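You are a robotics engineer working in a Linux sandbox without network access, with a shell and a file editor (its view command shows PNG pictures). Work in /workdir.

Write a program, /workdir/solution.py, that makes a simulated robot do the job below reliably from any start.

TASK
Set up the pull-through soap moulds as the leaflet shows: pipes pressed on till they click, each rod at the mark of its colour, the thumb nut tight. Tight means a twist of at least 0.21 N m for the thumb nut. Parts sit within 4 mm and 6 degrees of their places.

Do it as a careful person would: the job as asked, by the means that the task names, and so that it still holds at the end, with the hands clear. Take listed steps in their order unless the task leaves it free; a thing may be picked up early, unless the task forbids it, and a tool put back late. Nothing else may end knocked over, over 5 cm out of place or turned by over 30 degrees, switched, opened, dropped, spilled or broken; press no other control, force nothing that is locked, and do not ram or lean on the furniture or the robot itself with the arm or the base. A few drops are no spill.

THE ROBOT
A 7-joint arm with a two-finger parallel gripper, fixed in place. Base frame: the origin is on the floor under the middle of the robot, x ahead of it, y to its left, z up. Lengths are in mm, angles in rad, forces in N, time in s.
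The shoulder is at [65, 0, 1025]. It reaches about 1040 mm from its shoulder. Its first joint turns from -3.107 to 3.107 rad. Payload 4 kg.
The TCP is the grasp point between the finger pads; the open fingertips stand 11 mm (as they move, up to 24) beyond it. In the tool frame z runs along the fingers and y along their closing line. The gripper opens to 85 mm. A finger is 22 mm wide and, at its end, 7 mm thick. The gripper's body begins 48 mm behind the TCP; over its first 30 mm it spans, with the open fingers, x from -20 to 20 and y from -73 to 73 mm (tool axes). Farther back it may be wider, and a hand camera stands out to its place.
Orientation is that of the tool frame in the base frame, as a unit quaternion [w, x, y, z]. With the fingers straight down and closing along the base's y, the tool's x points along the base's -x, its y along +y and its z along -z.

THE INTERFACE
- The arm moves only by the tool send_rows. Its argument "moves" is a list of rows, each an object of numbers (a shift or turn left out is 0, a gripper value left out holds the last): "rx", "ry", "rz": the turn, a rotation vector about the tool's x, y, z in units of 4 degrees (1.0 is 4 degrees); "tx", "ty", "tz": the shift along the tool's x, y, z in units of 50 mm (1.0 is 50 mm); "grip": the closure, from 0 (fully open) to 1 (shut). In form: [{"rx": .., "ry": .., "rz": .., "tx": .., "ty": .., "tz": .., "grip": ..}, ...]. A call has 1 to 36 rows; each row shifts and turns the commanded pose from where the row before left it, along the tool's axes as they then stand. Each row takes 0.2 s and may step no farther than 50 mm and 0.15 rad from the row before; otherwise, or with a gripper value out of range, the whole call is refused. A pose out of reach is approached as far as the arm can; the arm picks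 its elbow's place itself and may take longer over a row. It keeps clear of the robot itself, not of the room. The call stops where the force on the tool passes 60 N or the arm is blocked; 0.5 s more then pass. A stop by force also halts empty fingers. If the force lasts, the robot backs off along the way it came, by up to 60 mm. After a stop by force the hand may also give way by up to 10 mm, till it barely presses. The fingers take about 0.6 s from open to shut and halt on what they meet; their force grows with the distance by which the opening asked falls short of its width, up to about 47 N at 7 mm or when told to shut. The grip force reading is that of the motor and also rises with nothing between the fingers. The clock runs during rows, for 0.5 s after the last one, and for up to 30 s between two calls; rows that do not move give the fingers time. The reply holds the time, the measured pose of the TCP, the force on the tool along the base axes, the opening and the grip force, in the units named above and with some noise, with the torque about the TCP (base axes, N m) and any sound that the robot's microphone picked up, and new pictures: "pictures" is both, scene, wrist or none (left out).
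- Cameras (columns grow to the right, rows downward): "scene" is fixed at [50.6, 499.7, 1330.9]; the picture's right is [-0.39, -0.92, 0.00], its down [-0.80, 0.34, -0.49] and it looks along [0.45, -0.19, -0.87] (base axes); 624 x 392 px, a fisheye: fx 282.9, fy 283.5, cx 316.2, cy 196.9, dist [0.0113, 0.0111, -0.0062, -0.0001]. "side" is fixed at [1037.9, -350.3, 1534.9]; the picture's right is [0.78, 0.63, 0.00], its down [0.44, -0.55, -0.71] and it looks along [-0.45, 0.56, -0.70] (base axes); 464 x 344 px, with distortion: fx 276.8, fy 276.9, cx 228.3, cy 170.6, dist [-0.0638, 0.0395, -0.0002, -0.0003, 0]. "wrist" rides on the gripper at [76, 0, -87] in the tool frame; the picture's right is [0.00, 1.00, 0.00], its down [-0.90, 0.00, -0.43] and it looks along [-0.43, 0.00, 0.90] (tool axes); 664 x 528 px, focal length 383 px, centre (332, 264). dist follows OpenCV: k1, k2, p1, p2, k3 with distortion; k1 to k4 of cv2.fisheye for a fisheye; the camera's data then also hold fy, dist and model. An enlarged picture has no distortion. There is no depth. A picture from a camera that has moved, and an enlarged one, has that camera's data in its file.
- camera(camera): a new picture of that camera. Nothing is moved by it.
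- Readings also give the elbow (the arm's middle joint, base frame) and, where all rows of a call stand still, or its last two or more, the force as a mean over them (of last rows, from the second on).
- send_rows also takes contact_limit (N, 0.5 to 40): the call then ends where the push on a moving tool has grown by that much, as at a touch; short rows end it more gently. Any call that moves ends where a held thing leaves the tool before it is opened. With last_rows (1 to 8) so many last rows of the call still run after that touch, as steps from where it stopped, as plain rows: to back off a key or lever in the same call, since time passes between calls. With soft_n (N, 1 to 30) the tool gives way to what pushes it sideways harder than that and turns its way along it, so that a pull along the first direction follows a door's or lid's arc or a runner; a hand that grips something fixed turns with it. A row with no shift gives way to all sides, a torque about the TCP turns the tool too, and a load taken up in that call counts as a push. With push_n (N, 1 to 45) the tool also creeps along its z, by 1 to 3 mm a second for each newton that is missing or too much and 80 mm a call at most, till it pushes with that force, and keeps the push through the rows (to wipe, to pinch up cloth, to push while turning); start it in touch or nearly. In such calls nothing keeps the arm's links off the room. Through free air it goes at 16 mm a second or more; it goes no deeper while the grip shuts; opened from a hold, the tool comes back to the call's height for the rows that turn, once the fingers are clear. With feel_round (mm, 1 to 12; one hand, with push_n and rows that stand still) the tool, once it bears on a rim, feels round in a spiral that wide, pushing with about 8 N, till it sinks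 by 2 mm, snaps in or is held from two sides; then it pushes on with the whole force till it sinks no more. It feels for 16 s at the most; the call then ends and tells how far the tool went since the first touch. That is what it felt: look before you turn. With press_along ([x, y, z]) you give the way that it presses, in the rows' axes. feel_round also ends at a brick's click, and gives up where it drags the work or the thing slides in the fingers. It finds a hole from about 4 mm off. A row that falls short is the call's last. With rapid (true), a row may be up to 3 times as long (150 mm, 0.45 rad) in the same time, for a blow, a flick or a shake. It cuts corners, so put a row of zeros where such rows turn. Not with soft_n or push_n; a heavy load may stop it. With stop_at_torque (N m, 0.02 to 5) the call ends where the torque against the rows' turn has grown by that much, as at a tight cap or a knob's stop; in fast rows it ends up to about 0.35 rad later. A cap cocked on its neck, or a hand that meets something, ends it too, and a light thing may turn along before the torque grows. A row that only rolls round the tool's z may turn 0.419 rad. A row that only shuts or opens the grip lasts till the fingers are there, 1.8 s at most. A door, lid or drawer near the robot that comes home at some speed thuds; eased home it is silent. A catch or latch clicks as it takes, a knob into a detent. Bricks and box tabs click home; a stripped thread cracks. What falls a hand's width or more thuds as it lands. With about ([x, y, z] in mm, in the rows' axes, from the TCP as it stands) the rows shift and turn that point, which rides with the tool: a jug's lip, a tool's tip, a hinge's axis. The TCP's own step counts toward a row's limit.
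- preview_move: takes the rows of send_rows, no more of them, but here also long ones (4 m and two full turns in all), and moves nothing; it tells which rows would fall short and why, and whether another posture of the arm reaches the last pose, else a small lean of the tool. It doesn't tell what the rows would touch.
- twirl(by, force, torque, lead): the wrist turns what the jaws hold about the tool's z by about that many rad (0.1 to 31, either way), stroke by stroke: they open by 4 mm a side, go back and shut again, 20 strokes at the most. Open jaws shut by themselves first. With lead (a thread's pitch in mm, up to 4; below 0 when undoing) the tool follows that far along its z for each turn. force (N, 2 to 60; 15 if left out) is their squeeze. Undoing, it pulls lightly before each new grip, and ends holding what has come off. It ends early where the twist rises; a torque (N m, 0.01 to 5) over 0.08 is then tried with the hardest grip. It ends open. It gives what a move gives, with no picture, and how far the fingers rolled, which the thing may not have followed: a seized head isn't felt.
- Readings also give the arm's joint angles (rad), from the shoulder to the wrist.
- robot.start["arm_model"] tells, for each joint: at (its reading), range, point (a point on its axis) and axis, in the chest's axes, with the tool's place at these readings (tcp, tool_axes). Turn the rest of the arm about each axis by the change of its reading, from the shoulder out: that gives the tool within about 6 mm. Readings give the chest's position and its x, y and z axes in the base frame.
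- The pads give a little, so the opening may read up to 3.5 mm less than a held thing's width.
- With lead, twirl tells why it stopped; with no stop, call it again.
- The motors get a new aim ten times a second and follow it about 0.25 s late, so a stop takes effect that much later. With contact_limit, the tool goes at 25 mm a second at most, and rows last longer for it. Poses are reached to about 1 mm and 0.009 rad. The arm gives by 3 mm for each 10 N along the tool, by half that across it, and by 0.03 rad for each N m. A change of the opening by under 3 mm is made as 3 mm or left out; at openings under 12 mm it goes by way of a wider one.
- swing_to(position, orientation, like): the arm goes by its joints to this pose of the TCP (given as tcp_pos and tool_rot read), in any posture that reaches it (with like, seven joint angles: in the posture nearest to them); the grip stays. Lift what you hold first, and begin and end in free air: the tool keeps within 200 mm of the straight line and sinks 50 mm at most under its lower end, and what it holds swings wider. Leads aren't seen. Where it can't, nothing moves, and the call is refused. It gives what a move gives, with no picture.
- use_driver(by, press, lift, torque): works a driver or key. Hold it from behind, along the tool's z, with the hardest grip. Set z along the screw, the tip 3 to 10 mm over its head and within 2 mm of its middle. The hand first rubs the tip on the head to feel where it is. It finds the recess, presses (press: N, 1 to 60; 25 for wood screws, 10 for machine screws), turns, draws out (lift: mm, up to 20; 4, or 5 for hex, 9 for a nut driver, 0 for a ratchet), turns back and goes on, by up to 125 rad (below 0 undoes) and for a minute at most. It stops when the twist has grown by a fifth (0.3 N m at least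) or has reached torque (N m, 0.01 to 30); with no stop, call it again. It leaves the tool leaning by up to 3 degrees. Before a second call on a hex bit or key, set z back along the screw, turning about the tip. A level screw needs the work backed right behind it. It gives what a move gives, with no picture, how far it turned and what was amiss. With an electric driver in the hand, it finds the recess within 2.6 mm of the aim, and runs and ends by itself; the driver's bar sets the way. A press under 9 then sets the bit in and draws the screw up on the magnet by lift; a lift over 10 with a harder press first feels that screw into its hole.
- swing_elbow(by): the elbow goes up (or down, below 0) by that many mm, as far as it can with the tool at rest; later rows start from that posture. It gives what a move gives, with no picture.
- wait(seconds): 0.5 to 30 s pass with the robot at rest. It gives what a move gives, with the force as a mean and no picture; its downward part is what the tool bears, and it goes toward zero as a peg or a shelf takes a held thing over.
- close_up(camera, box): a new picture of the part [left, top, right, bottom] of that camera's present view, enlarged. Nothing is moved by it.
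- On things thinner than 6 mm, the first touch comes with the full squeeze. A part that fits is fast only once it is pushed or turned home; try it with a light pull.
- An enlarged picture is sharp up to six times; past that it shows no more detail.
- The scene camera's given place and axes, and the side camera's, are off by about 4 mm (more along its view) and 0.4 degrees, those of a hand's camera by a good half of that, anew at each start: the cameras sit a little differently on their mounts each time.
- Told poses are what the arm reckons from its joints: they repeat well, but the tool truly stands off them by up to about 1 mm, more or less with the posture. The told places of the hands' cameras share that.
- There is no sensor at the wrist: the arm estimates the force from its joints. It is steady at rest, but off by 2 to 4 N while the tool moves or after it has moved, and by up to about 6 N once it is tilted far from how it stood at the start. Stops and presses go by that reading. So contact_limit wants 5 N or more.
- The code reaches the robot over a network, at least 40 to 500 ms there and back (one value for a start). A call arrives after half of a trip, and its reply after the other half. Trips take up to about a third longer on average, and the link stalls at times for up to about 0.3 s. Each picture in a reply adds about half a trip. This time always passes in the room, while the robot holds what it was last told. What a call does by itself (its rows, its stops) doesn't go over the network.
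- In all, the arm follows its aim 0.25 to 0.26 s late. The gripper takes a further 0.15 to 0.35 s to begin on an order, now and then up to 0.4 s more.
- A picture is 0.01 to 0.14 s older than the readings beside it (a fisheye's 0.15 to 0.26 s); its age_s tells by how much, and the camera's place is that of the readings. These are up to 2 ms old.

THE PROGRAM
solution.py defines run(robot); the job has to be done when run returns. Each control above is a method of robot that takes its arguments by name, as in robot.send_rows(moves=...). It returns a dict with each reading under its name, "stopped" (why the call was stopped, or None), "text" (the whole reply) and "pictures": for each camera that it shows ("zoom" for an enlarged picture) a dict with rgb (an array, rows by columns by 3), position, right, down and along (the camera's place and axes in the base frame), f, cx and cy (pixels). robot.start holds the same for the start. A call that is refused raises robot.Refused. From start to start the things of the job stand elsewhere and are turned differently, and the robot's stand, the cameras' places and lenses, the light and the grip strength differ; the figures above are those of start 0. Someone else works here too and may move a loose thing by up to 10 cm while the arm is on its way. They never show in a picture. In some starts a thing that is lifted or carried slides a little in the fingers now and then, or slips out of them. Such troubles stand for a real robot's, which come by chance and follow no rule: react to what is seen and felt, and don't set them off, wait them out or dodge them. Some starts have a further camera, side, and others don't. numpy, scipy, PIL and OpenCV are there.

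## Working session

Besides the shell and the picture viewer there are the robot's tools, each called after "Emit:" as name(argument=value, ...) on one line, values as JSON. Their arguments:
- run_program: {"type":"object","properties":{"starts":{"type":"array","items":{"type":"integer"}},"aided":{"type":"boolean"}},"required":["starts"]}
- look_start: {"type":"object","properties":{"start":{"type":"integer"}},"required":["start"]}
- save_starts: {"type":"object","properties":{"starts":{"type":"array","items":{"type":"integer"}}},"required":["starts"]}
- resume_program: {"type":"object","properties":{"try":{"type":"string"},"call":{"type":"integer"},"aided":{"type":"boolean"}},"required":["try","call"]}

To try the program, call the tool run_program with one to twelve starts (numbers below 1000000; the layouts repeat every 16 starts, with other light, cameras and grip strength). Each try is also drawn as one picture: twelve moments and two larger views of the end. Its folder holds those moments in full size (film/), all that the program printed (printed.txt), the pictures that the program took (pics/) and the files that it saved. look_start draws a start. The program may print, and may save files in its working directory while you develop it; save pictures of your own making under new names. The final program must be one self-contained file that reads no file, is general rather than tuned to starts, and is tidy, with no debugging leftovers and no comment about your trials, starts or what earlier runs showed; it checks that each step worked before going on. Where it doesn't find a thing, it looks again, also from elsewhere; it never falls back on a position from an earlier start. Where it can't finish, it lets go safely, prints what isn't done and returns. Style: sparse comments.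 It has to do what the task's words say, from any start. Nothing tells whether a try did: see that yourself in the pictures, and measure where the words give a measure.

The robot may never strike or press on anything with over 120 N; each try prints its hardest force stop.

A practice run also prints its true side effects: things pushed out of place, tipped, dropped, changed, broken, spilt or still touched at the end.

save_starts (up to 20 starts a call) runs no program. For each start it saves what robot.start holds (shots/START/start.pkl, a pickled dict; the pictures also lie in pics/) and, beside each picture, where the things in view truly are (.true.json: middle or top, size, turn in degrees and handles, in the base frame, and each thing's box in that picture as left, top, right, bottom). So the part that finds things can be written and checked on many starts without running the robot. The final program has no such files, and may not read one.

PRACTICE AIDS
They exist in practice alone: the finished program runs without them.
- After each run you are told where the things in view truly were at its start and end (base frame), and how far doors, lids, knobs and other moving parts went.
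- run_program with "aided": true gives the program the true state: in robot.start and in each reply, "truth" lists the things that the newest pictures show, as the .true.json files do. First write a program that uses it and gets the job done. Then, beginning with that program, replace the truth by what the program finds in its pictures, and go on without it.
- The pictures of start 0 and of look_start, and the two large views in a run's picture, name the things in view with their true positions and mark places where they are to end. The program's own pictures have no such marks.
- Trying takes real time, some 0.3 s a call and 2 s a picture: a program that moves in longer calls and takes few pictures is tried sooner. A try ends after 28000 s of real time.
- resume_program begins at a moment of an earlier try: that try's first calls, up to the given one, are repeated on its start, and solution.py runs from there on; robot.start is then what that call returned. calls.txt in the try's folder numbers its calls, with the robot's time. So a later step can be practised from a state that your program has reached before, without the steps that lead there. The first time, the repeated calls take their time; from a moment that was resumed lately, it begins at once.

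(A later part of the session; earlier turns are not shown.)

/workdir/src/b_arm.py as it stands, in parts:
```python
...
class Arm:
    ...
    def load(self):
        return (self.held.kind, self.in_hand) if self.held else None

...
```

Emit:
run_program(starts=[139,140,141,142,143,144,145,146,147,148,149,150])

```text
start 139: the program ran to its end; ended at 1105 s after 510 calls; force stops 0; side effects: none; picture: runs/036_start139/film.png
truly, at the start (base frame, mm): column stand middle [410.0, 371.0, 832.0], turned 34.0 degrees; pipe bung middle [321.0, 215.0, 755.0], turned 134.0 degrees; pipe bung middle [177.0, 331.0, 755.0], turned -96.0 degrees; pipe bung middle [192.0, 611.0, 763.0], turned 115.0 degrees; pink pull rod middle [753.0, 359.0, 814.0], turned 4.0 degrees; green pull rod middle [480.0, 313.0, 770.0], turned -128.0 degrees; brown pull rod middle [797.0, 17.0, 755.0], turned -143.0 degrees; three-armed yoke middle [531.0, 94.0, 764.0], turned -46.0 degrees; clear pipe middle [100.0, 459.0, 776.0], turned -57.0 degrees; clear pipe middle [111.0, 571.0, 808.0], turned -47.0 degrees; clear pipe middle [131.0, 684.0, 773.0], turned 39.0 degrees; thumb nut middle [642.0, -50.0, 750.0], turned 158.0 degrees; pipe board middle [145.0, 535.0, 744.0], turned -47.0 degrees
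truly, at the end (base frame, mm): column stand middle [410.0, 371.0, 832.0], turned 34.0 degrees; pipe bung middle [385.0, 319.0, 773.0], turned 22.0 degrees; pipe bung middle [378.0, 419.0, 773.0], turned -88.0 degrees; pipe bung middle [468.0, 375.0, 773.0], turned -167.0 degrees; pink pull rod middle [378.0, 420.0, 862.0], turned 31.0 degrees; green pull rod middle [385.0, 319.0, 862.0], turned -109.0 degrees; brown pull rod middle [468.0, 375.0, 862.0], turned 63.0 degrees; three-armed yoke middle [429.0, 373.0, 902.0], turned -86.0 degrees; clear pipe middle [378.0, 419.0, 836.0], turned -23.0 degrees; clear pipe middle [468.0, 375.0, 836.0], turned -84.0 degrees; clear pipe middle [385.0, 319.0, 836.0], turned -78.0 degrees; thumb nut middle [410.0, 371.0, 918.0], turned -171.0 degrees; pull-through mould leaflet middle [598.0, 621.0, 873.0], turned -31.0 degrees
the brown rod is not where it was
Done: pipes clicked on, rods at their marks, yoke on, thumb nut tight.

start 140: the program ran to its end; ended at 923 s after 436 calls; force stops 0; side effects: none; picture: runs/036_start140/film.png
truly, at the start (base frame, mm): column stand middle [505.0, 320.0, 832.0], turned -153.0 degrees; pipe bung middle [374.0, 139.0, 755.0], turned -94.0 degrees; pipe bung middle [263.0, 286.0, 755.0], turned -155.0 degrees; pipe bung middle [430.0, 543.0, 755.0], turned 91.0 degrees; pink pull rod middle [712.0, 132.0, 822.0], turned -42.0 degrees; green pull rod middle [639.0, 172.0, 822.0], turned -174.0 degrees; brown pull rod middle [796.0, 93.0, 822.0], turned 143.0 degrees; three-armed yoke middle [607.0, 38.0, 764.0], turned -42.0 degrees; clear pipe middle [28.0, 556.0, 768.0], turned -36.0 degrees; clear pipe middle [192.0, 510.0, 808.0], turned -45.0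 degrees; clear pipe middle [291.0, 573.0, 776.0], turned -68.0 degrees; thumb nut middle [768.0, -26.0, 750.0], turned 138.0 degrees; pull rod board middle [645.0, 58.0, 749.0], turned -42.0 degrees
truly, at the end (base frame, mm): column stand middle [505.0, 320.0, 832.0], turned -153.0 degrees; pipe bung middle [531.0, 268.0, 773.0], turned -125.0 degrees; pipe bung middle [447.0, 322.0, 773.0], turned -81.0 degrees; pipe bung middle [536.0, 368.0, 773.0], turned 55.0 degrees; pink pull rod middle [531.0, 268.0, 862.0], turned -25.0 degrees; green pull rod middle [535.0, 368.0, 862.0], turned -160.0 degrees; brown pull rod middle [448.0, 322.0, 862.0], turned 170.0 degrees; three-armed yoke middle [515.0, 336.0, 902.0], turned -32.0 degrees; clear pipe middle [531.0, 268.0, 836.0], turned -39.0 degrees; clear pipe middle [536.0, 368.0, 836.0], turned -75.0 degrees; clear pipe middle [447.0, 322.0, 836.0], turned -145.0 degrees; thumb nut middle [505.0, 320.0, 918.0], turned 133.0 degrees; pull-through mould leaflet middle [697.0, 519.0, 873.0], turned -43.0 degrees
the fingers missed the bung
the bung is not where it was
Done: pipes clicked on, rods at their marks, yoke on, thumb nut tight.

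start 141: the program ran to its end; ended at 915 s after 422 calls; force stops 0; side effects: none; picture: runs/036_start141/film.png
truly, at the start (base frame, mm): column stand middle [454.0, 16.0, 832.0], turned -167.0 degrees; pipe bung middle [371.0, 197.0, 759.0], turned 92.0 degrees; pipe bung middle [279.0, 486.0, 755.0], turned -108.0 degrees; pipe bung middle [273.0, 156.0, 755.0], turned -69.0 degrees; pink pull rod middle [476.0, -329.0, 822.0], turned 140.0 degrees; green pull rod middle [531.0, -152.0, 814.0], turned -93.0 degrees; brown pull rod middle [443.0, -446.0, 822.0], turned -4.0 degrees; three-armed yoke middle [346.0, -306.0, 764.0], turned -101.0 degrees; clear pipe middle [326.0, 280.0, 776.0], turned -169.0 degrees; clear pipe middle [396.0, 375.0, 808.0], turned -90.0 degrees; clear pipe middle [650.0, 355.0, 768.0], turned -150.0 degrees; thumb nut middle [350.0, -398.0, 758.0], turned -101.0 degrees; pipe board middle [396.0, 325.0, 744.0], turned -90.0 degrees
truly, at the end (base frame, mm): column stand middle [454.0, 16.0, 832.0], turned -167.0 degrees; pipe bung middle [399.0, 32.0, 773.0], turned -116.0 degrees; pipe bung middle [496.0, 55.0, 773.0], turned -175.0 degrees; pipe bung middle [468.0, -40.0, 773.0], turned -103.0 degrees; pink pull rod middle [467.0, -41.0, 862.0], turned 171.0 degrees; green pull rod middle [496.0, 56.0, 862.0], turned -74.0 degrees; brown pull rod middle [399.0, 31.0, 862.0], turned 54.0 degrees; three-armed yoke middle [468.0, 29.0, 902.0], turned -47.0 degrees; clear pipe middle [468.0, -40.0, 836.0], turned 144.0 degrees; clear pipe middle [496.0, 55.0, 836.0], turned -135.0 degrees; clear pipe middle [399.0, 32.0, 836.0], turned 152.0 degrees; thumb nut middle [454.0, 16.0, 918.0],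 turned -60.0 degrees; pull-through mould leaflet middle [762.0, 52.0, 873.0], turned -88.0 degrees
Done: pipes clicked on, rods at their marks, yoke on, thumb nut tight.

start 142: the program ran to its end; ended at 1125 s after 546 calls; force stops 0; side effects: none; picture: runs/036_start142/film.png
truly, at the start (base frame, mm): column stand middle [470.0, -96.0, 832.0], turned 10.0 degrees; pipe bung middle [243.0, 65.0, 759.0], turned 98.0 degrees; pipe bung middle [251.0, -41.0, 755.0], turned -97.0 degrees; pipe bung middle [499.0, 182.0, 763.0], turned 173.0 degrees; pink pull rod middle [491.0, -433.0, 822.0], turned -94.0 degrees; green pull rod middle [475.0, -328.0, 822.0], turned -173.0 degrees; brown pull rod middle [466.0, -654.0, 755.0], turned -173.0 degrees; three-armed yoke middle [351.0, -408.0, 764.0], turned -94.0 degrees; clear pipe middle [311.0, 258.0, 775.0], turned 125.0 degrees; clear pipe middle [403.0, 228.0, 808.0], turned -93.0 degrees; clear pipe middle [498.0, 265.0, 776.0], turned -135.0 degrees; thumb nut middle [303.0, -526.0, 758.0], turned 145.0 degrees; pull rod board middle [391.0, -426.0, 749.0], turned -94.0 degrees
truly, at the end (base frame, mm): column stand middle [470.0, -96.0, 832.0], turned 10.0 degrees; pipe bung middle [426.0, -134.0, 773.0], turned 68.0 degrees; pipe bung middle [524.0, -116.0, 773.0], turned -40.0 degrees; pipe bung middle [461.0, -39.0, 773.0], turned 127.0 degrees; pink pull rod middle [460.0, -39.0, 862.0], turned -47.0 degrees; green pull rod middle [426.0, -134.0, 862.0], turned -155.0 degrees; brown pull rod middle [523.0, -116.0, 862.0], turned -89.0 degrees; three-armed yoke middle [467.0, -78.0, 902.0], turned 10.0 degrees; clear pipe middle [524.0, -116.0, 836.0], turned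 159.0 degrees; clear pipe middle [461.0, -39.0, 836.0], turned -153.0 degrees; clear pipe middle [426.0, -134.0, 836.0], turned -173.0 degrees; thumb nut middle [470.0, -96.0, 918.0], turned -176.0 degrees; pull-through mould leaflet middle [767.0, -120.0, 873.0], turned -78.0 degrees
the bung is not where it was
the bung is not where it was
Done: pipes clicked on, rods at their marks, yoke on, thumb nut tight.

start 143: the program ran to its end; ended at 1003 s after 471 calls; force stops 0; side effects: none; picture: runs/036_start143/film.png
truly, at the start (base frame, mm): column stand middle [523.0, -93.0, 832.0], turned -114.0 degrees; pipe bung middle [301.0, -86.0, 755.0], turned -111.0 degrees; pipe bung middle [515.0, 104.0, 760.0], turned -45.0 degrees; pipe bung middle [330.0, 147.0, 761.0], turned -18.0 degrees; pink pull rod middle [642.0, -381.0, 814.0], turned 6.0 degrees; green pull rod middle [540.0, -297.0, 822.0], turned -145.0 degrees; brown pull rod middle [560.0, -472.0, 822.0], turned 137.0 degrees; three-armed yoke middle [406.0, -362.0, 764.0], turned -92.0 degrees; clear pipe middle [364.0, 263.0, 776.0], turned 3.0 degrees; clear pipe middle [447.0, 287.0, 808.0], turned -102.0 degrees; clear pipe middle [551.0, 275.0, 776.0], turned -33.0 degrees; thumb nut middle [360.0, -518.0, 750.0], turned 88.0 degrees; pull-through mould leaflet middle [817.0, -120.0, 873.0], turned -80.0 degrees; pipe board middle [437.0, 238.0, 744.0], turned -102.0 degrees; pull rod board middle [446.0, -378.0, 749.0], turned -92.0 degrees
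truly, at the end (base frame, mm): column stand middle [523.0, -93.0, 832.0], turned -114.0 degrees; pipe bung middle [575.0, -117.0, 773.0], turned -76.0 degrees; pipe bung middle [517.0, -35.0, 773.0], turned 7.0 degrees; pipe bung middle [476.0, -127.0, 773.0], turned -35.0 degrees; pink pull rod middle [575.0, -117.0, 862.0], turned 29.0 degrees; green pull rod middle [518.0, -36.0, 862.0], turned -119.0 degrees; brown pull rod middle [475.0, -127.0, 862.0], turned 165.0 degrees; three-armed yoke middle [541.0, -101.0, 902.0], turned -115.0 degrees; clear pipe middle [575.0, -117.0, 836.0], turned 167.0 degrees; clear pipe middle [517.0, -35.0, 836.0], turned -177.0 degrees; clear pipe middle [476.0, -127.0, 836.0], turned -113.0 degrees; thumb nut middle [523.0, -93.0, 918.0], turned 109.0 degrees; pull-through mould leaflet middle [817.0, -120.0, 873.0], turned -80.0 degrees
the pipe is not where it was
the bung lies otherwise than it seemed
Done: pipes clicked on, rods at their marks, yoke on, thumb nut tight.

start 144: the program ran to its end; ended at 1023 s after 501 calls; force stops 0; side effects: none; picture: runs/036_start144/film.png
truly, at the start (base frame, mm): column stand middle [515.0, 408.0, 832.0], turned -45.0 degrees; pipe bung middle [315.0, 345.0, 755.0], turned -38.0 degrees; pipe bung middle [386.0, 508.0, 755.0], turned 9.0 degrees; pipe bung middle [79.0, 642.0, 755.0], turned 13.0 degrees; pink pull rod middle [737.0, 154.0, 822.0], turned -50.0 degrees; green pull rod middle [693.0, 341.0, 814.0], turned 148.0 degrees; brown pull rod middle [860.0, -28.0, 755.0], turned -138.0 degrees; three-armed yoke middle [619.0, 74.0, 764.0], turned -50.0 degrees; clear pipe middle [212.0, 477.0, 776.0], turned 83.0 degrees; clear pipe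 middle [192.0, 580.0, 808.0], turned -45.0 degrees; clear pipe middle [292.0, 644.0, 776.0], turned -169.0 degrees; thumb nut middle [693.0, 19.0, 758.0], turned -50.0 degrees; pull rod board middle [660.0, 89.0, 749.0], turned -50.0 degrees; pipe board middle [227.0, 545.0, 744.0], turned -45.0 degrees
truly, at the end (base frame, mm): column stand middle [515.0, 408.0, 832.0], turned -45.0 degrees; pipe bung middle [529.0, 353.0, 773.0], turned -126.0 degrees; pipe bung middle [556.0, 449.0, 773.0], turned -8.0 degrees; pipe bung middle [460.0, 424.0, 773.0], turned 39.0 degrees; pink pull rod middle [556.0, 448.0, 862.0], turned -33.0 degrees; green pull rod middle [459.0, 423.0, 862.0], turned 164.0 degrees; brown pull rod middle [529.0, 353.0, 862.0], turned -6.0 degrees; three-armed yoke middle [529.0, 422.0, 902.0], turned -46.0 degrees; clear pipe middle [529.0, 353.0, 836.0], turned 14.0 degrees; clear pipe middle [556.0, 449.0, 836.0], turned -82.0 degrees; clear pipe middle [460.0, 424.0, 836.0], turned -168.0 degrees; thumb nut middle [515.0, 408.0, 918.0], turned -19.0 degrees; pull-through mould leaflet middle [722.0, 561.0, 873.0], turned -36.0 degrees
the fingers met something at the bung
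the bung is not where it was
the pipe is not where it was
the pipe is not where it was
Done: pipes clicked on, rods at their marks, yoke on, thumb nut tight.

start 145: the program ran to its end; ended at 1195 s after 517 calls; force stops 0; side effects: none; picture: runs/036_start145/film.png
truly, at the start (base frame, mm): column stand middle [490.0, 79.0, 832.0], turned -98.0 degrees; pipe bung middle [442.0, 557.0, 755.0], turned -86.0 degrees; pipe bung middle [322.0, 195.0, 755.0], turned 173.0 degrees; pipe bung middle [398.0, 288.0, 763.0], turned 79.0 degrees; pink pull rod middle [481.0, -228.0, 822.0], turned 36.0 degrees; green pull rod middle [443.0, 0.0, 770.0], turned -31.0 degrees; brown pull rod middle [520.0, -296.0, 822.0], turned -89.0 degrees; three-armed yoke middle [355.0, -218.0, 764.0], turned -79.0 degrees; clear pipe middle [313.0, 494.0, 772.0], turned 159.0 degrees; clear pipe middle [396.0, 425.0, 808.0], turned -90.0 degrees; clear pipe middle [597.0, 483.0, 768.0], turned -154.0 degrees; thumb nut middle [333.0, -362.0, 753.0], turned -80.0 degrees; pull rod board middle [398.0, -226.0, 749.0], turned -79.0 degrees; pull-through mould leaflet middle [759.0, 41.0, 873.0], turned -87.0 degrees
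truly, at the end (base frame, mm): column stand middle [490.0, 79.0, 832.0], turned -98.0 degrees; pipe bung middle [548.0, 71.0, 773.0], turned -104.0 degrees; pipe bung middle [469.0, 133.0, 773.0], turned -157.0 degrees; pipe bung middle [455.0, 33.0, 773.0], turned -55.0 degrees; pink pull rod middle [548.0, 71.0, 862.0], turned 81.0 degrees; green pull rod middle [469.0, 133.0, 862.0], turned -47.0 degrees; brown pull rod middle [456.0, 33.0, 862.0], turned -57.0 degrees; three-armed yoke middle [510.0, 77.0, 902.0], turned -98.0 degrees; clear pipe middle [548.0, 71.0, 836.0], turned 109.0 degrees; clear pipe middle [469.0, 133.0, 836.0], turned -170.0 degrees; clear pipe middle [455.0, 33.0, 836.0], turned -168.0 degrees; thumb nut middle [490.0, 79.0, 918.0], turned 1.0 degrees; pull-through mould leaflet middle [759.0, 41.0, 873.0], turned -87.0 degrees
the pipe is not where it was
the pipe has slipped out of the fingers
Done: pipes clicked on, rods at their marks, yoke on, thumb nut tight.

start 146: the program ran to its end; ended at 1091 s after 493 calls; force stops 0; side effects: none; picture: runs/036_start146/film.png
truly, at the start (base frame, mm): column stand middle [546.0, 70.0, 832.0], turned -90.0 degrees; pipe bung middle [542.0, 228.0, 755.0], turned 28.0 degrees; pipe bung middle [432.0, 547.0, 755.0], turned -146.0 degrees; pipe bung middle [337.0, 175.0, 755.0], turned 57.0 degrees; pink pull rod middle [700.0, -212.0, 755.0], turned -47.0 degrees; green pull rod middle [539.0, -82.0, 814.0], turned -83.0 degrees; brown pull rod middle [539.0, -319.0, 822.0], turned -92.0 degrees; three-armed yoke middle [401.0, -225.0, 764.0], turned -92.0 degrees; clear pipe middle [319.0, 409.0, 776.0], turned -40.0 degrees; clear pipe middle [446.0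, 425.0, 808.0], turned -90.0 degrees; clear pipe middle [572.0, 331.0, 776.0], turned 132.0 degrees; thumb nut middle [490.0, -415.0, 750.0], turned 175.0 degrees; pull rod board middle [441.0, -241.0, 749.0], turned -92.0 degrees
truly, at the end (base frame, mm): column stand middle [546.0, 70.0, 832.0], turned -90.0 degrees; pipe bung middle [604.0, 70.0, 773.0], turned -55.0 degrees; pipe bung middle [517.0, 20.0, 773.0], turned 4.0 degrees; pipe bung middle [518.0, 121.0, 773.0], turned 100.0 degrees; pink pull rod middle [605.0, 69.0, 862.0], turned 122.0 degrees; green pull rod middle [519.0, 121.0, 862.0], turned -60.0 degrees; brown pull rod middle [517.0, 21.0, 862.0], turned -50.0 degrees; three-armed yoke middle [566.0, 70.0, 902.0], turned -90.0 degrees; clear pipe middle [517.0, 20.0, 836.0], turned 152.0 degrees; clear pipe middle [604.0, 70.0, 836.0], turned -128.0 degrees; clear pipe middle [518.0, 121.0, 836.0], turned 70.0 degrees; thumb nut middle [546.0, 70.0, 918.0], turned -125.0 degrees; pull-through mould leaflet middle [822.0, 104.0, 873.0], turned -83.0 degrees
the pipe is not where it was
the nut has slipped out of the fingers
Done: pipes clicked on, rods at their marks, yoke on, thumb nut tight.

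start 147: the program ran to its end; ended at 1152 s after 476 calls; force stops 0; side effects: none; picture: runs/036_start147/film.png
truly, at the start (base frame, mm): column stand middle [407.0, 455.0, 832.0], turned -68.0 degrees; pipe bung middle [201.0, 394.0, 755.0], turned -126.0 degrees; pipe bung middle [291.0, 650.0, 760.0], turned 20.0 degrees; pipe bung middle [197.0, 835.0, 755.0], turned -103.0 degrees; pink pull rod middle [687.0, 251.0, 822.0], turned 175.0 degrees; green pull rod middle [613.0, 301.0, 822.0], turned -124.0 degrees; brown pull rod middle [711.0, 159.0, 822.0], turned -74.0 degrees; three-armed yoke middle [561.0, 146.0, 764.0], turned -49.0 degrees; clear pipe middle [50.0, 486.0, 776.0], turned 50.0 degrees; clear pipe middle [97.0, 635.0, 808.0], turned -49.0 degrees; clear pipe middle [166.0, 696.0, 808.0], turned -49.0 degrees; thumb nut middle [636.0, 92.0, 758.0], turned -49.0 degrees; pipe board middle [130.0, 597.0, 744.0], turned -49.0 degrees
truly, at the end (base frame, mm): column stand middle [407.0, 455.0, 832.0], turned -68.0 degrees; pipe bung middle [361.0, 491.0, 773.0], turned -89.0 degrees; pipe bung middle [461.0, 477.0, 773.0], turned -9.0 degrees; pipe bung middle [398.0, 398.0, 773.0], turned -26.0 degrees; pink pull rod middle [460.0, 477.0, 862.0], turned -167.0 degrees; green pull rod middle [361.0, 491.0, 862.0], turned -99.0 degrees; brown pull rod middle [398.0, 398.0, 862.0], turned -40.0 degrees; three-armed yoke middle [424.0, 462.0, 902.0], turned -68.0 degrees; clear pipe middle [398.0, 398.0, 836.0], turned 159.0 degrees; clear pipe middle [461.0, 477.0, 836.0], turned -85.0 degrees; clear pipe middle [361.0, 491.0, 836.0], turned -126.0 degrees; thumb nut middle [407.0, 455.0, 918.0], turned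 -22.0 degrees; pull-through mould leaflet middle [645.0, 629.0, 873.0], turned -49.0 degrees
the fingers missed the bung
the bung is not where it was
the pipe is not where it was
the pipe is not where it was
Done: pipes clicked on, rods at their marks, yoke on, thumb nut tight.

start 148: the program ran to its end; ended at 976 s after 478 calls; force stops 0; side effects: none; picture: runs/036_start148/film.png
truly, at the start (base frame, mm): column stand middle [496.0, -33.0, 832.0], turned -86.0 degrees; pipe bung middle [277.0, -27.0, 755.0], turned 24.0 degrees; pipe bung middle [350.0, 159.0, 755.0], turned -123.0 degrees; pipe bung middle [504.0, 138.0, 755.0], turned 66.0 degrees; pink pull rod middle [496.0, -354.0, 822.0], turned -85.0 degrees; green pull rod middle [485.0, -128.0, 769.0], turned 5.0 degrees; brown pull rod middle [515.0, -441.0, 822.0], turned -123.0 degrees; three-armed yoke middle [355.0, -351.0, 764.0], turned -85.0 degrees; clear pipe middle [282.0, 345.0, 776.0], turned 88.0 degrees; clear pipe middle [410.0, 338.0, 808.0], turned -97.0 degrees; clear pipe middle [511.0, 312.0, 776.0], turned 103.0 degrees; thumb nut middle [421.0, -508.0, 750.0], turned 116.0 degrees; pull-through mould leaflet middle [754.0, -57.0, 873.0], turned -94.0 degrees; pipe board middle [404.0, 288.0, 744.0], turned -97.0 degrees
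truly, at the end (base frame, mm): column stand middle [496.0, -33.0, 832.0], turned -86.0 degrees; pipe bung middle [471.0, -85.0, 773.0], turned 15.0 degrees; pipe bung middle [463.0, 15.0, 773.0], turned -73.0 degrees; pipe bung middle [554.0, -28.0, 773.0], turned 13.0 degrees; pink pull rod middle [554.0, -28.0, 862.0], turned -61.0 degrees; green pull rod middle [463.0, 15.0, 862.0], turned 144.0 degrees; brown pull rod middle [470.0, -84.0, 862.0], turned -86.0 degrees; three-armed yoke middle [516.0, -31.0, 902.0], turned -86.0 degrees; clear pipe middle [471.0, -85.0, 836.0], turned -83.0 degrees; clear pipe middle [554.0, -28.0, 836.0], turned -141.0 degrees; clear pipe middle [463.0, 15.0, 836.0], turned 161.0 degrees; thumb nut middle [496.0, -33.0, 918.0], turned 158.0 degrees; pull-through mould leaflet middle [754.0, -57.0, 873.0], turned -94.0 degrees
the bung is not where it was
Done: pipes clicked on, rods at their marks, yoke on, thumb nut tight.

start 149: the program ran to its end; ended at 1330 s after 634 calls; force stops 0; side effects: none; picture: runs/036_start149/film.png
truly, at the start (base frame, mm): column stand middle [435.0, 446.0, 832.0], turned -47.0 degrees; pipe bung middle [364.0, 278.0, 755.0], turned 76.0 degrees; pipe bung middle [72.0, 595.0, 763.0], turned -45.0 degrees; pipe bung middle [13.0, 519.0, 755.0], turned -70.0 degrees; pink pull rod middle [678.0, 187.0, 822.0], turned 116.0 degrees; green pull rod middle [540.0, 395.0, 770.0], turned 44.0 degrees; brown pull rod middle [834.0, 74.0, 755.0], turned -134.0 degrees; three-armed yoke middle [561.0, 135.0, 764.0], turned -49.0 degrees; clear pipe middle [193.0, 450.0, 768.0], turned -27.0 degrees; clear pipe middle [121.0, 651.0, 808.0], turned -45.0 degrees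; clear pipe middle [186.0, 716.0, 808.0], turned -45.0 degrees; thumb nut middle [669.0, 72.0, 758.0], turned 153.0 degrees; pull rod board middle [602.0, 150.0, 749.0], turned -49.0 degrees
truly, at the end (base frame, mm): column stand middle [435.0, 446.0, 832.0], turned -47.0 degrees; pipe bung middle [380.0, 464.0, 773.0], turned 153.0 degrees; pipe bung middle [477.0, 485.0, 773.0], turned 103.0 degrees; pipe bung middle [448.0, 389.0, 773.0], turned 165.0 degrees; pink pull rod middle [478.0, 484.0, 862.0], turned 158.0 degrees; green pull rod middle [380.0, 463.0, 863.0], turned 109.0 degrees; brown pull rod middle [448.0, 389.0, 862.0], turned -118.0 degrees; three-armed yoke middle [449.0, 459.0, 902.0], turned -48.0 degrees; clear pipe middle [448.0, 389.0, 836.0], turned 176.0 degrees; clear pipe middle [477.0, 485.0, 836.0], turned -80.0 degrees; clear pipe middle [380.0, 464.0, 836.0], turned -94.0 degrees; thumb nut middle [435.0, 446.0, 918.0], turned -167.0 degrees; pull-through mould leaflet middle [651.0, 645.0, 873.0], turned -28.0 degrees
the bung lies otherwise than it seemed
the bung has slipped out of the fingers
the nut has slipped out of the fingers
Done: pipes clicked on, rods at their marks, yoke on, thumb nut tight.

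start 150: the program ran to its end; ended at 1090 s after 475 calls; force stops 0; side effects: none; picture: runs/036_start150/film.png
truly, at the start (base frame, mm): column stand middle [393.0, 472.0, 832.0], turned 133.0 degrees; pipe bung middle [-50.0, 751.0, 755.0], turned 54.0 degrees; pipe bung middle [322.0, 305.0, 755.0], turned -40.0 degrees; pipe bung middle [353.0, 668.0, 755.0], turned 142.0 degrees; pink pull rod middle [638.0, 293.0, 822.0], turned -180.0 degrees; green pull rod middle [510.0, 367.0, 814.0], turned 135.0 degrees; brown pull rod middle [703.0, 253.0, 822.0], turned -124.0 degrees; three-armed yoke middle [513.0, 202.0, 764.0], turned -45.0 degrees; clear pipe middle [60.0, 569.0, 776.0], turned 99.0 degrees; clear pipe middle [86.0, 687.0, 808.0], turned -45.0 degrees; clear pipe middle [163.0, 842.0, 768.0], turned -125.0 degrees; thumb nut middle [658.0, 145.0, 750.0], turned -154.0 degrees; pipe board middle [121.0, 651.0, 744.0], turned -45.0 degrees
truly, at the end (base frame, mm): column stand middle [393.0, 472.0, 832.0], turned 133.0 degrees; pipe bung middle [351.0, 432.0, 773.0], turned 128.0 degrees; pipe bung middle [449.0, 456.0, 773.0], turned -58.0 degrees; pipe bung middle [380.0, 529.0, 773.0], turned 150.0 degrees; pink pull rod middle [352.0, 432.0, 862.0], turned -153.0 degrees; green pull rod middle [449.0, 455.0, 862.0], turned 140.0 degrees; brown pull rod middle [380.0, 528.0, 862.0], turned -78.0 degrees; three-armed yoke middle [390.0, 491.0, 902.0], turned 13.0 degrees; clear pipe middle [351.0, 432.0, 836.0], turned -50.0 degrees; clear pipe middle [380.0, 529.0, 836.0], turned -61.0 degrees; clear pipe middle [449.0, 456.0, 836.0], turned 66.0 degrees; thumb nut middle [393.0, 472.0, 918.0], turned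 -79.0 degrees; pull-through mould leaflet middle [553.0, 696.0, 873.0], turned -42.0 degrees
the bung has slipped out of the fingers
Done: pipes clicked on, rods at their marks, yoke on, thumb nut tight.
```

```bash
cd /workdir && cmp solution.py runs/036_start150/solution.py && echo same && ls runs/036_start140 runs/036_start140/film && ls runs/036_start140/pics | tail -5 && tail -25 runs/036_start140/calls.txt
```

```text
same
runs/036_start140:
calls.txt
film
film.png
pics
printed.txt
solution.py

runs/036_start140/film:
00_0s.png
01_33s.png
02_101s.png
03_136s.png
04_172s.png
05_220s.png
06_274s.png
07_343s.png
08_427s.png
09_555s.png
10_684s.png
11_923s.png
460_zoom.png
462_zoom.json
462_zoom.png
479_wrist.json
479_wrist.png
412 699.9 s close_up
413 702.3 s send_rows
414 704.7 s swing_to
415 706.2 s swing_to
416 706.4 s camera
417 706.9 s camera
418 707.4 s close_up
419 709.6 s send_rows
420 709.7 s close_up
421 711.5 s send_rows
422 714.6 s send_rows
423 715.8 s send_rows
424 767.2 s twirl
425 773.0 s send_rows
426 824.0 s twirl
427 830.0 s send_rows
428 881.2 s twirl
429 887.0 s send_rows
430 903.0 s twirl
431 915.7 s twirl
432 916.6 s send_rows
433 918.8 s send_rows
434 918.9 s camera
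435 921.1 s send_rows
436 922.5 s send_rows
```

View /workdir/runs/036_start149/film.png

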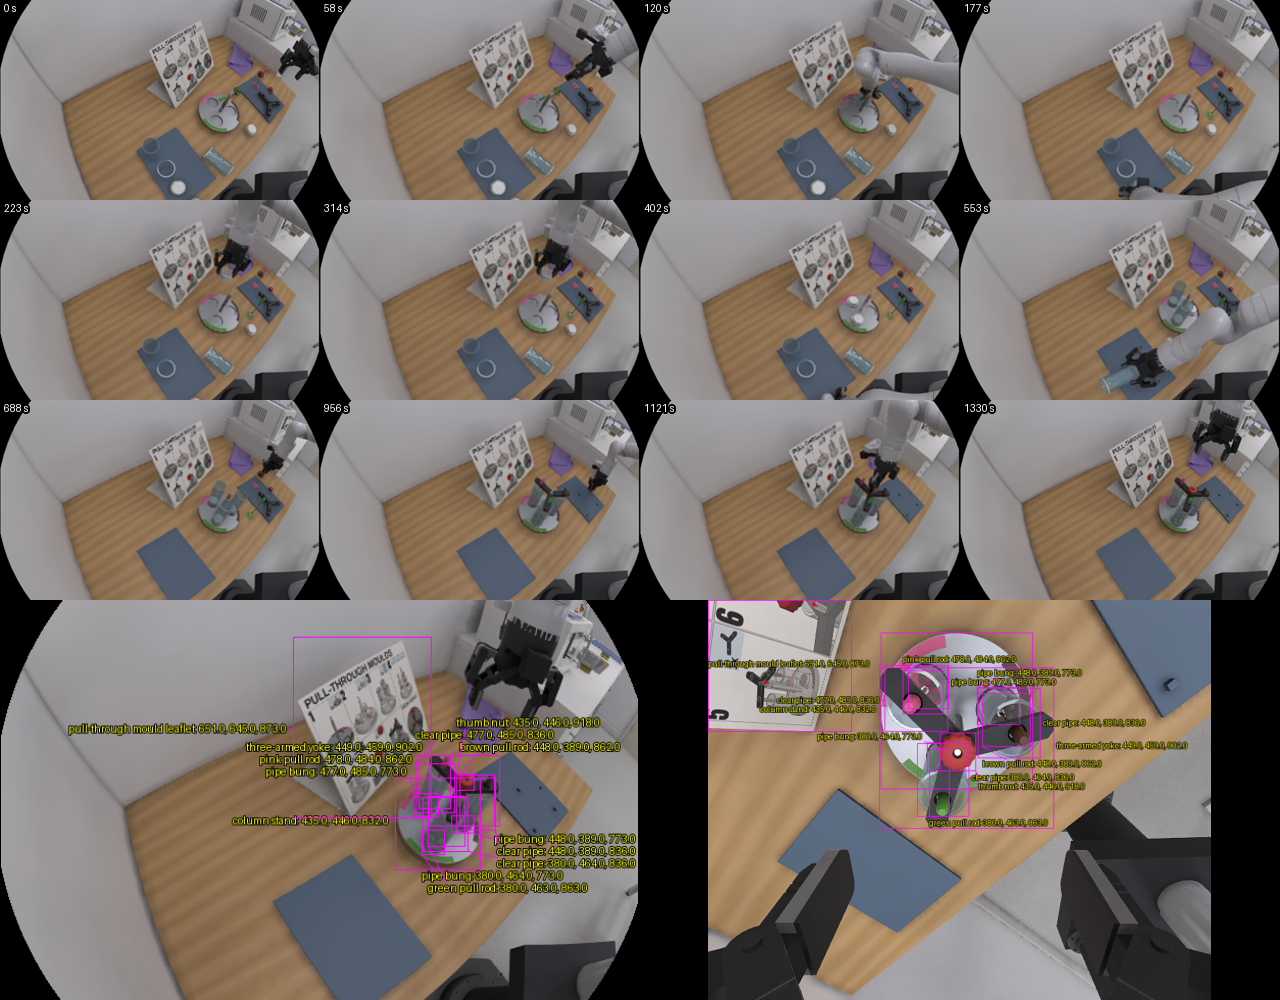

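```bash
cd /workdir && ls runs/036_start140/pics | head -30; f=$(ls runs/036_start140/pics/*zoom.json | head -1); cat $f; cat runs/036_start140/printed.txt; ls -t /workdir/runs | head -3; ls /workdir/runs/*.txt 2>/dev/null
```

```text
000_scene.json
000_scene.png
000_side.json
000_side.png
000_wrist.json
000_wrist.png
001_wrist.json
001_wrist.png
005_wrist.json
005_wrist.png
007_wrist.json
007_wrist.png
009_wrist.json
009_wrist.png
012_wrist.json
012_wrist.png
015_wrist.json
015_wrist.png
017_wrist.json
017_wrist.png
020_wrist.json
020_wrist.png
023_zoom.json
023_zoom.png
025_zoom.json
025_zoom.png
028_zoom.json
028_zoom.png
030_zoom.json
030_zoom.png
{"position": [550.9, 165.4, 1120.9], "right": [-0.9624, -0.2716, -0.0035], "down": [-0.2467, 0.8689, 0.4291], "along": [-0.1135, 0.4138, -0.9033], "f": 763.6, "cx": 331.0, "cy": 289.9, "age_s": 0.035}the fingers missed the bung
the bung is not where it was
Done: pipes clicked on, rods at their marks, yoke on, thumb nut tight.
036_start149
036_start143
036_start142
```

```bash
cd /workdir && cat > mk_marks.py <<'E'
import json,glob,cv2,numpy as np,sys
def sheet(run, data, out):
    tiles=[]
    for s,(stand,pink,green,brown) in data.items():
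        zs=sorted(glob.glob(f'runs/{run}_start{s}/pics/*zoom.json'))[:6]
        z=min(zs,key=lambda f: json.load(open(f))['along'][2])
        c=json.load(open(z)); im=cv2.imread(z[:-4]+'png')
        R=np.array([c['right'],c['down'],c['along']])
        def px(p):
            l=R@(np.array(p,float)-c['position']); return (l[:2]/l[2]*c['f']+(c['cx'],c['cy']))
        for p,t,col in ((pink,'P',(180,80,255)),(green,'G',(0,170,0)),(brown,'B',(20,60,110))):
            q=tuple(px((*p,760)).astype(int)); cv2.circle(im,q,24,col,-1); cv2.putText(im,t,(q[0]-11,q[1]+11),0,1.1,(255,255,255),3)
        m=px((*stand,764)); r=np.linalg.norm(px((stand[0]+135,stand[1],764))-m)*1.1
        M=np.array([[150/r,0,150-m[0]*150/r],[0,150/r,150-m[1]*150/r]])
        t=cv2.warpAffine(im,M,(300,300),flags=cv2.INTER_AREA); cv2.putText(t,str(s),(4,22),0,0.8,(0,0,255),2); tiles.append(t)
    while len(tiles)%4: tiles.append(np.zeros_like(tiles[0]))
    cv2.imwrite(out,np.vstack([np.hstack(tiles[k:k+4]) for k in range(0,len(tiles),4)]))
if __name__=='__main__':
    sheet('036',{
139:((410,371),(378,420),(385,319),(468,375)),140:((505,320),(531,268),(535,368),(448,322)),
141:((454,16),(467,-41),(496,56),(399,31)),142:((470,-96),(460,-39),(426,-134),(523,-116)),
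143:((523,-93),(575,-117),(518,-36),(475,-127)),144:((515,408),(556,448),(459,423),(529,353)),
145:((490,79),(548,71),(469,133),(456,33)),146:((546,70),(605,69),(519,121),(517,21)),
147:((407,455),(460,477),(361,491),(398,398)),148:((496,-33),(554,-28),(463,15),(470,-84)),
149:((435,446),(478,484),(380,463),(448,389)),150:((393,472),(352,432),(449,455),(380,528))},'v/marks036.png')
E
python3 mk_marks.py
```

```text
(no output)
```

View /workdir/v/marks036.png

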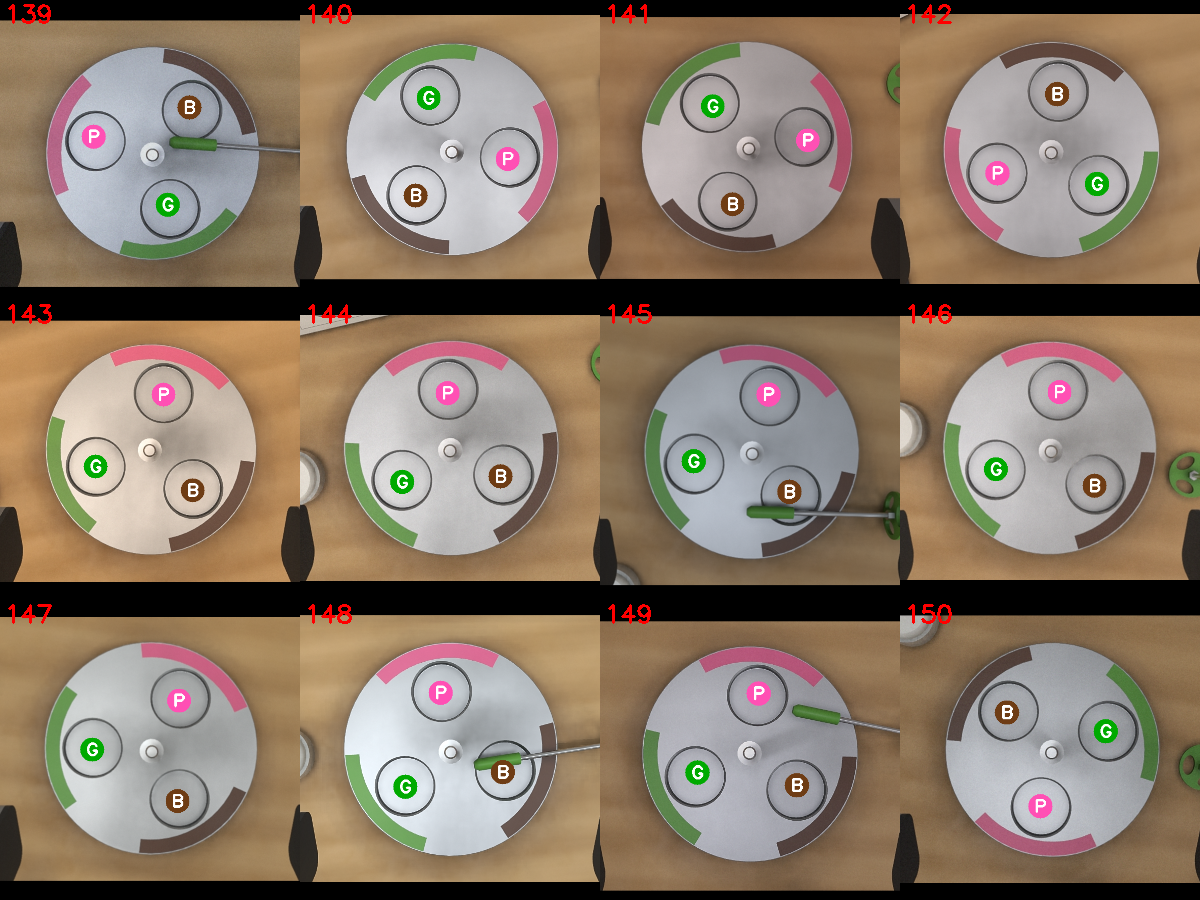

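```bash
cd /workdir && cat > sheet.py <<'E'
import sys,glob,cv2,numpy as np,os
run,a,b=sys.argv[1],int(sys.argv[2]),int(sys.argv[3]); cols=int(sys.argv[4]) if len(sys.argv)>4 else 6
fs=[f for f in sorted(glob.glob(f'runs/{run}/pics/*.png')) if a<=int(os.path.basename(f)[:3])<=b]
w=1320//cols; h=w*528//664; T=[]
for f in fs:
    t=cv2.resize(cv2.imread(f),(w,h),interpolation=cv2.INTER_AREA); cv2.putText(t,os.path.basename(f)[:3],(3,18),0,0.6,(0,0,255),2); T.append(t)
while len(T)%cols: T.append(np.zeros_like(T[0]))
cv2.imwrite(sys.argv[5] if len(sys.argv)>5 else 'v/a.png',np.vstack([np.hstack(T[k:k+cols]) for k in range(0,len(T),cols)])); print(len(fs))
E
python3 sheet.py 036_start140 36 150 6 v/a.png; python3 sheet.py 036_start147 38 150 6 v/b.png
```

```text
30
27
```

View /workdir/v/a.png

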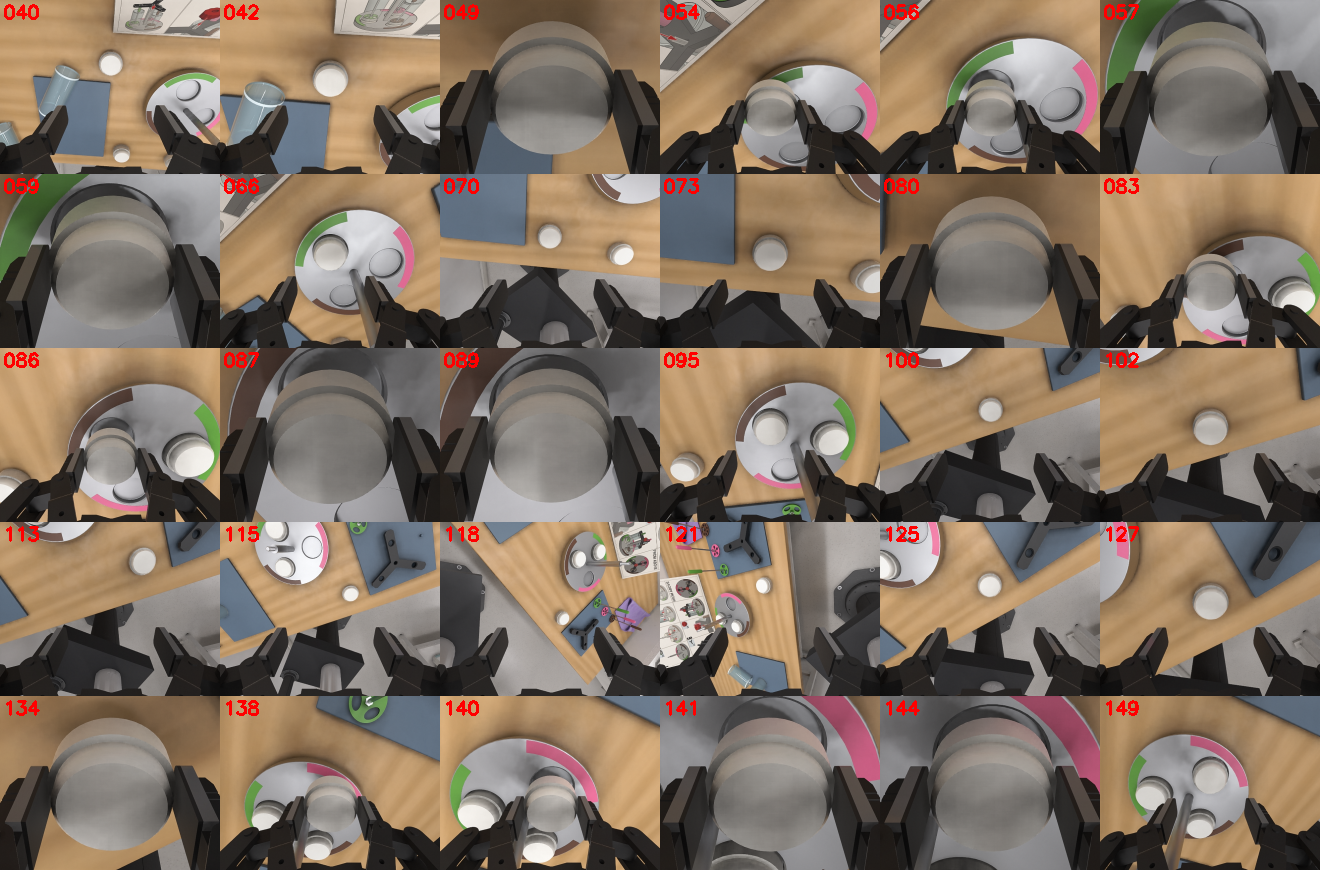

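View /workdir/v/b.png

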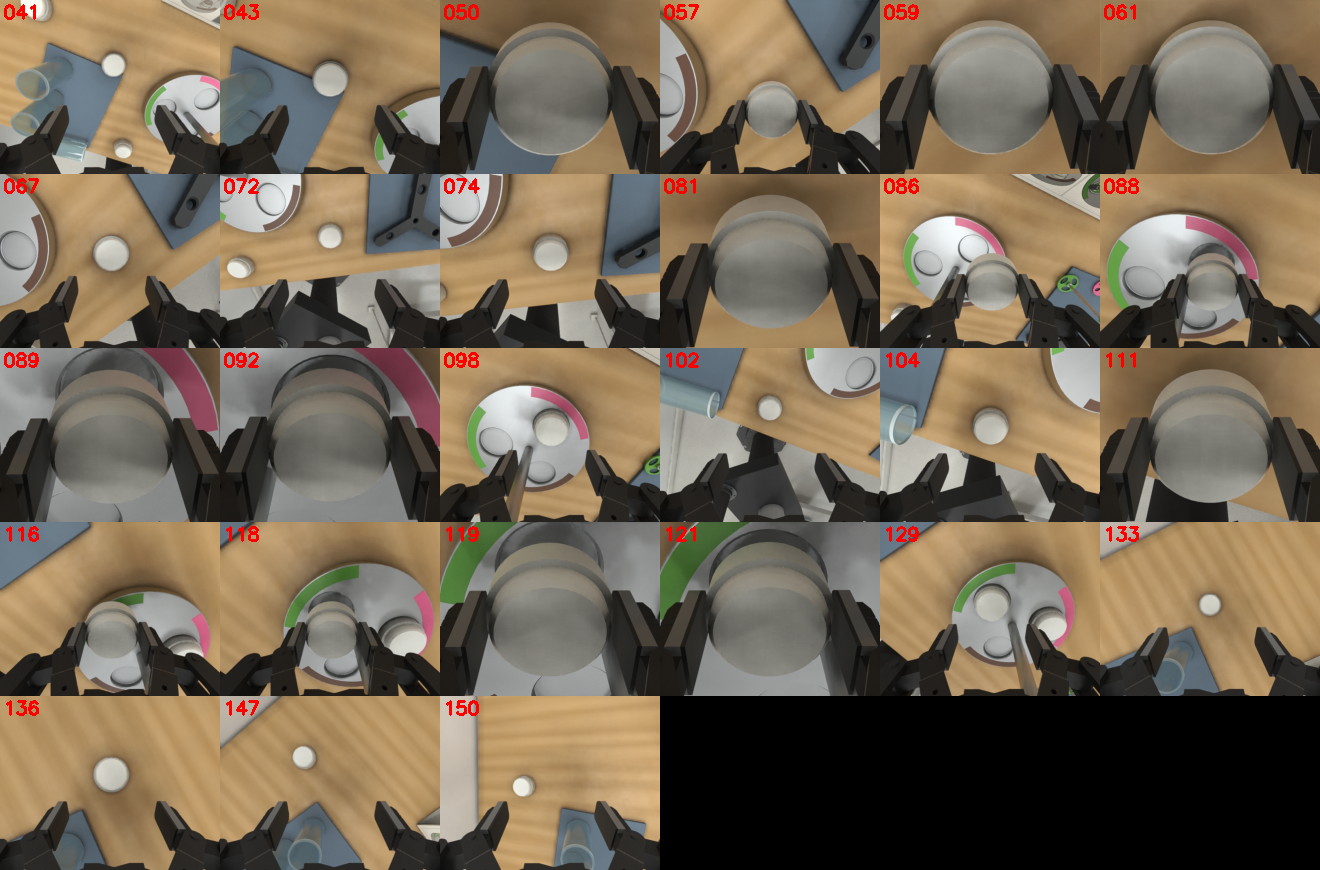

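```bash
cd /workdir && cp solution.py sol_036.py && cp -r src src_old9
```

```text
(no output)
```

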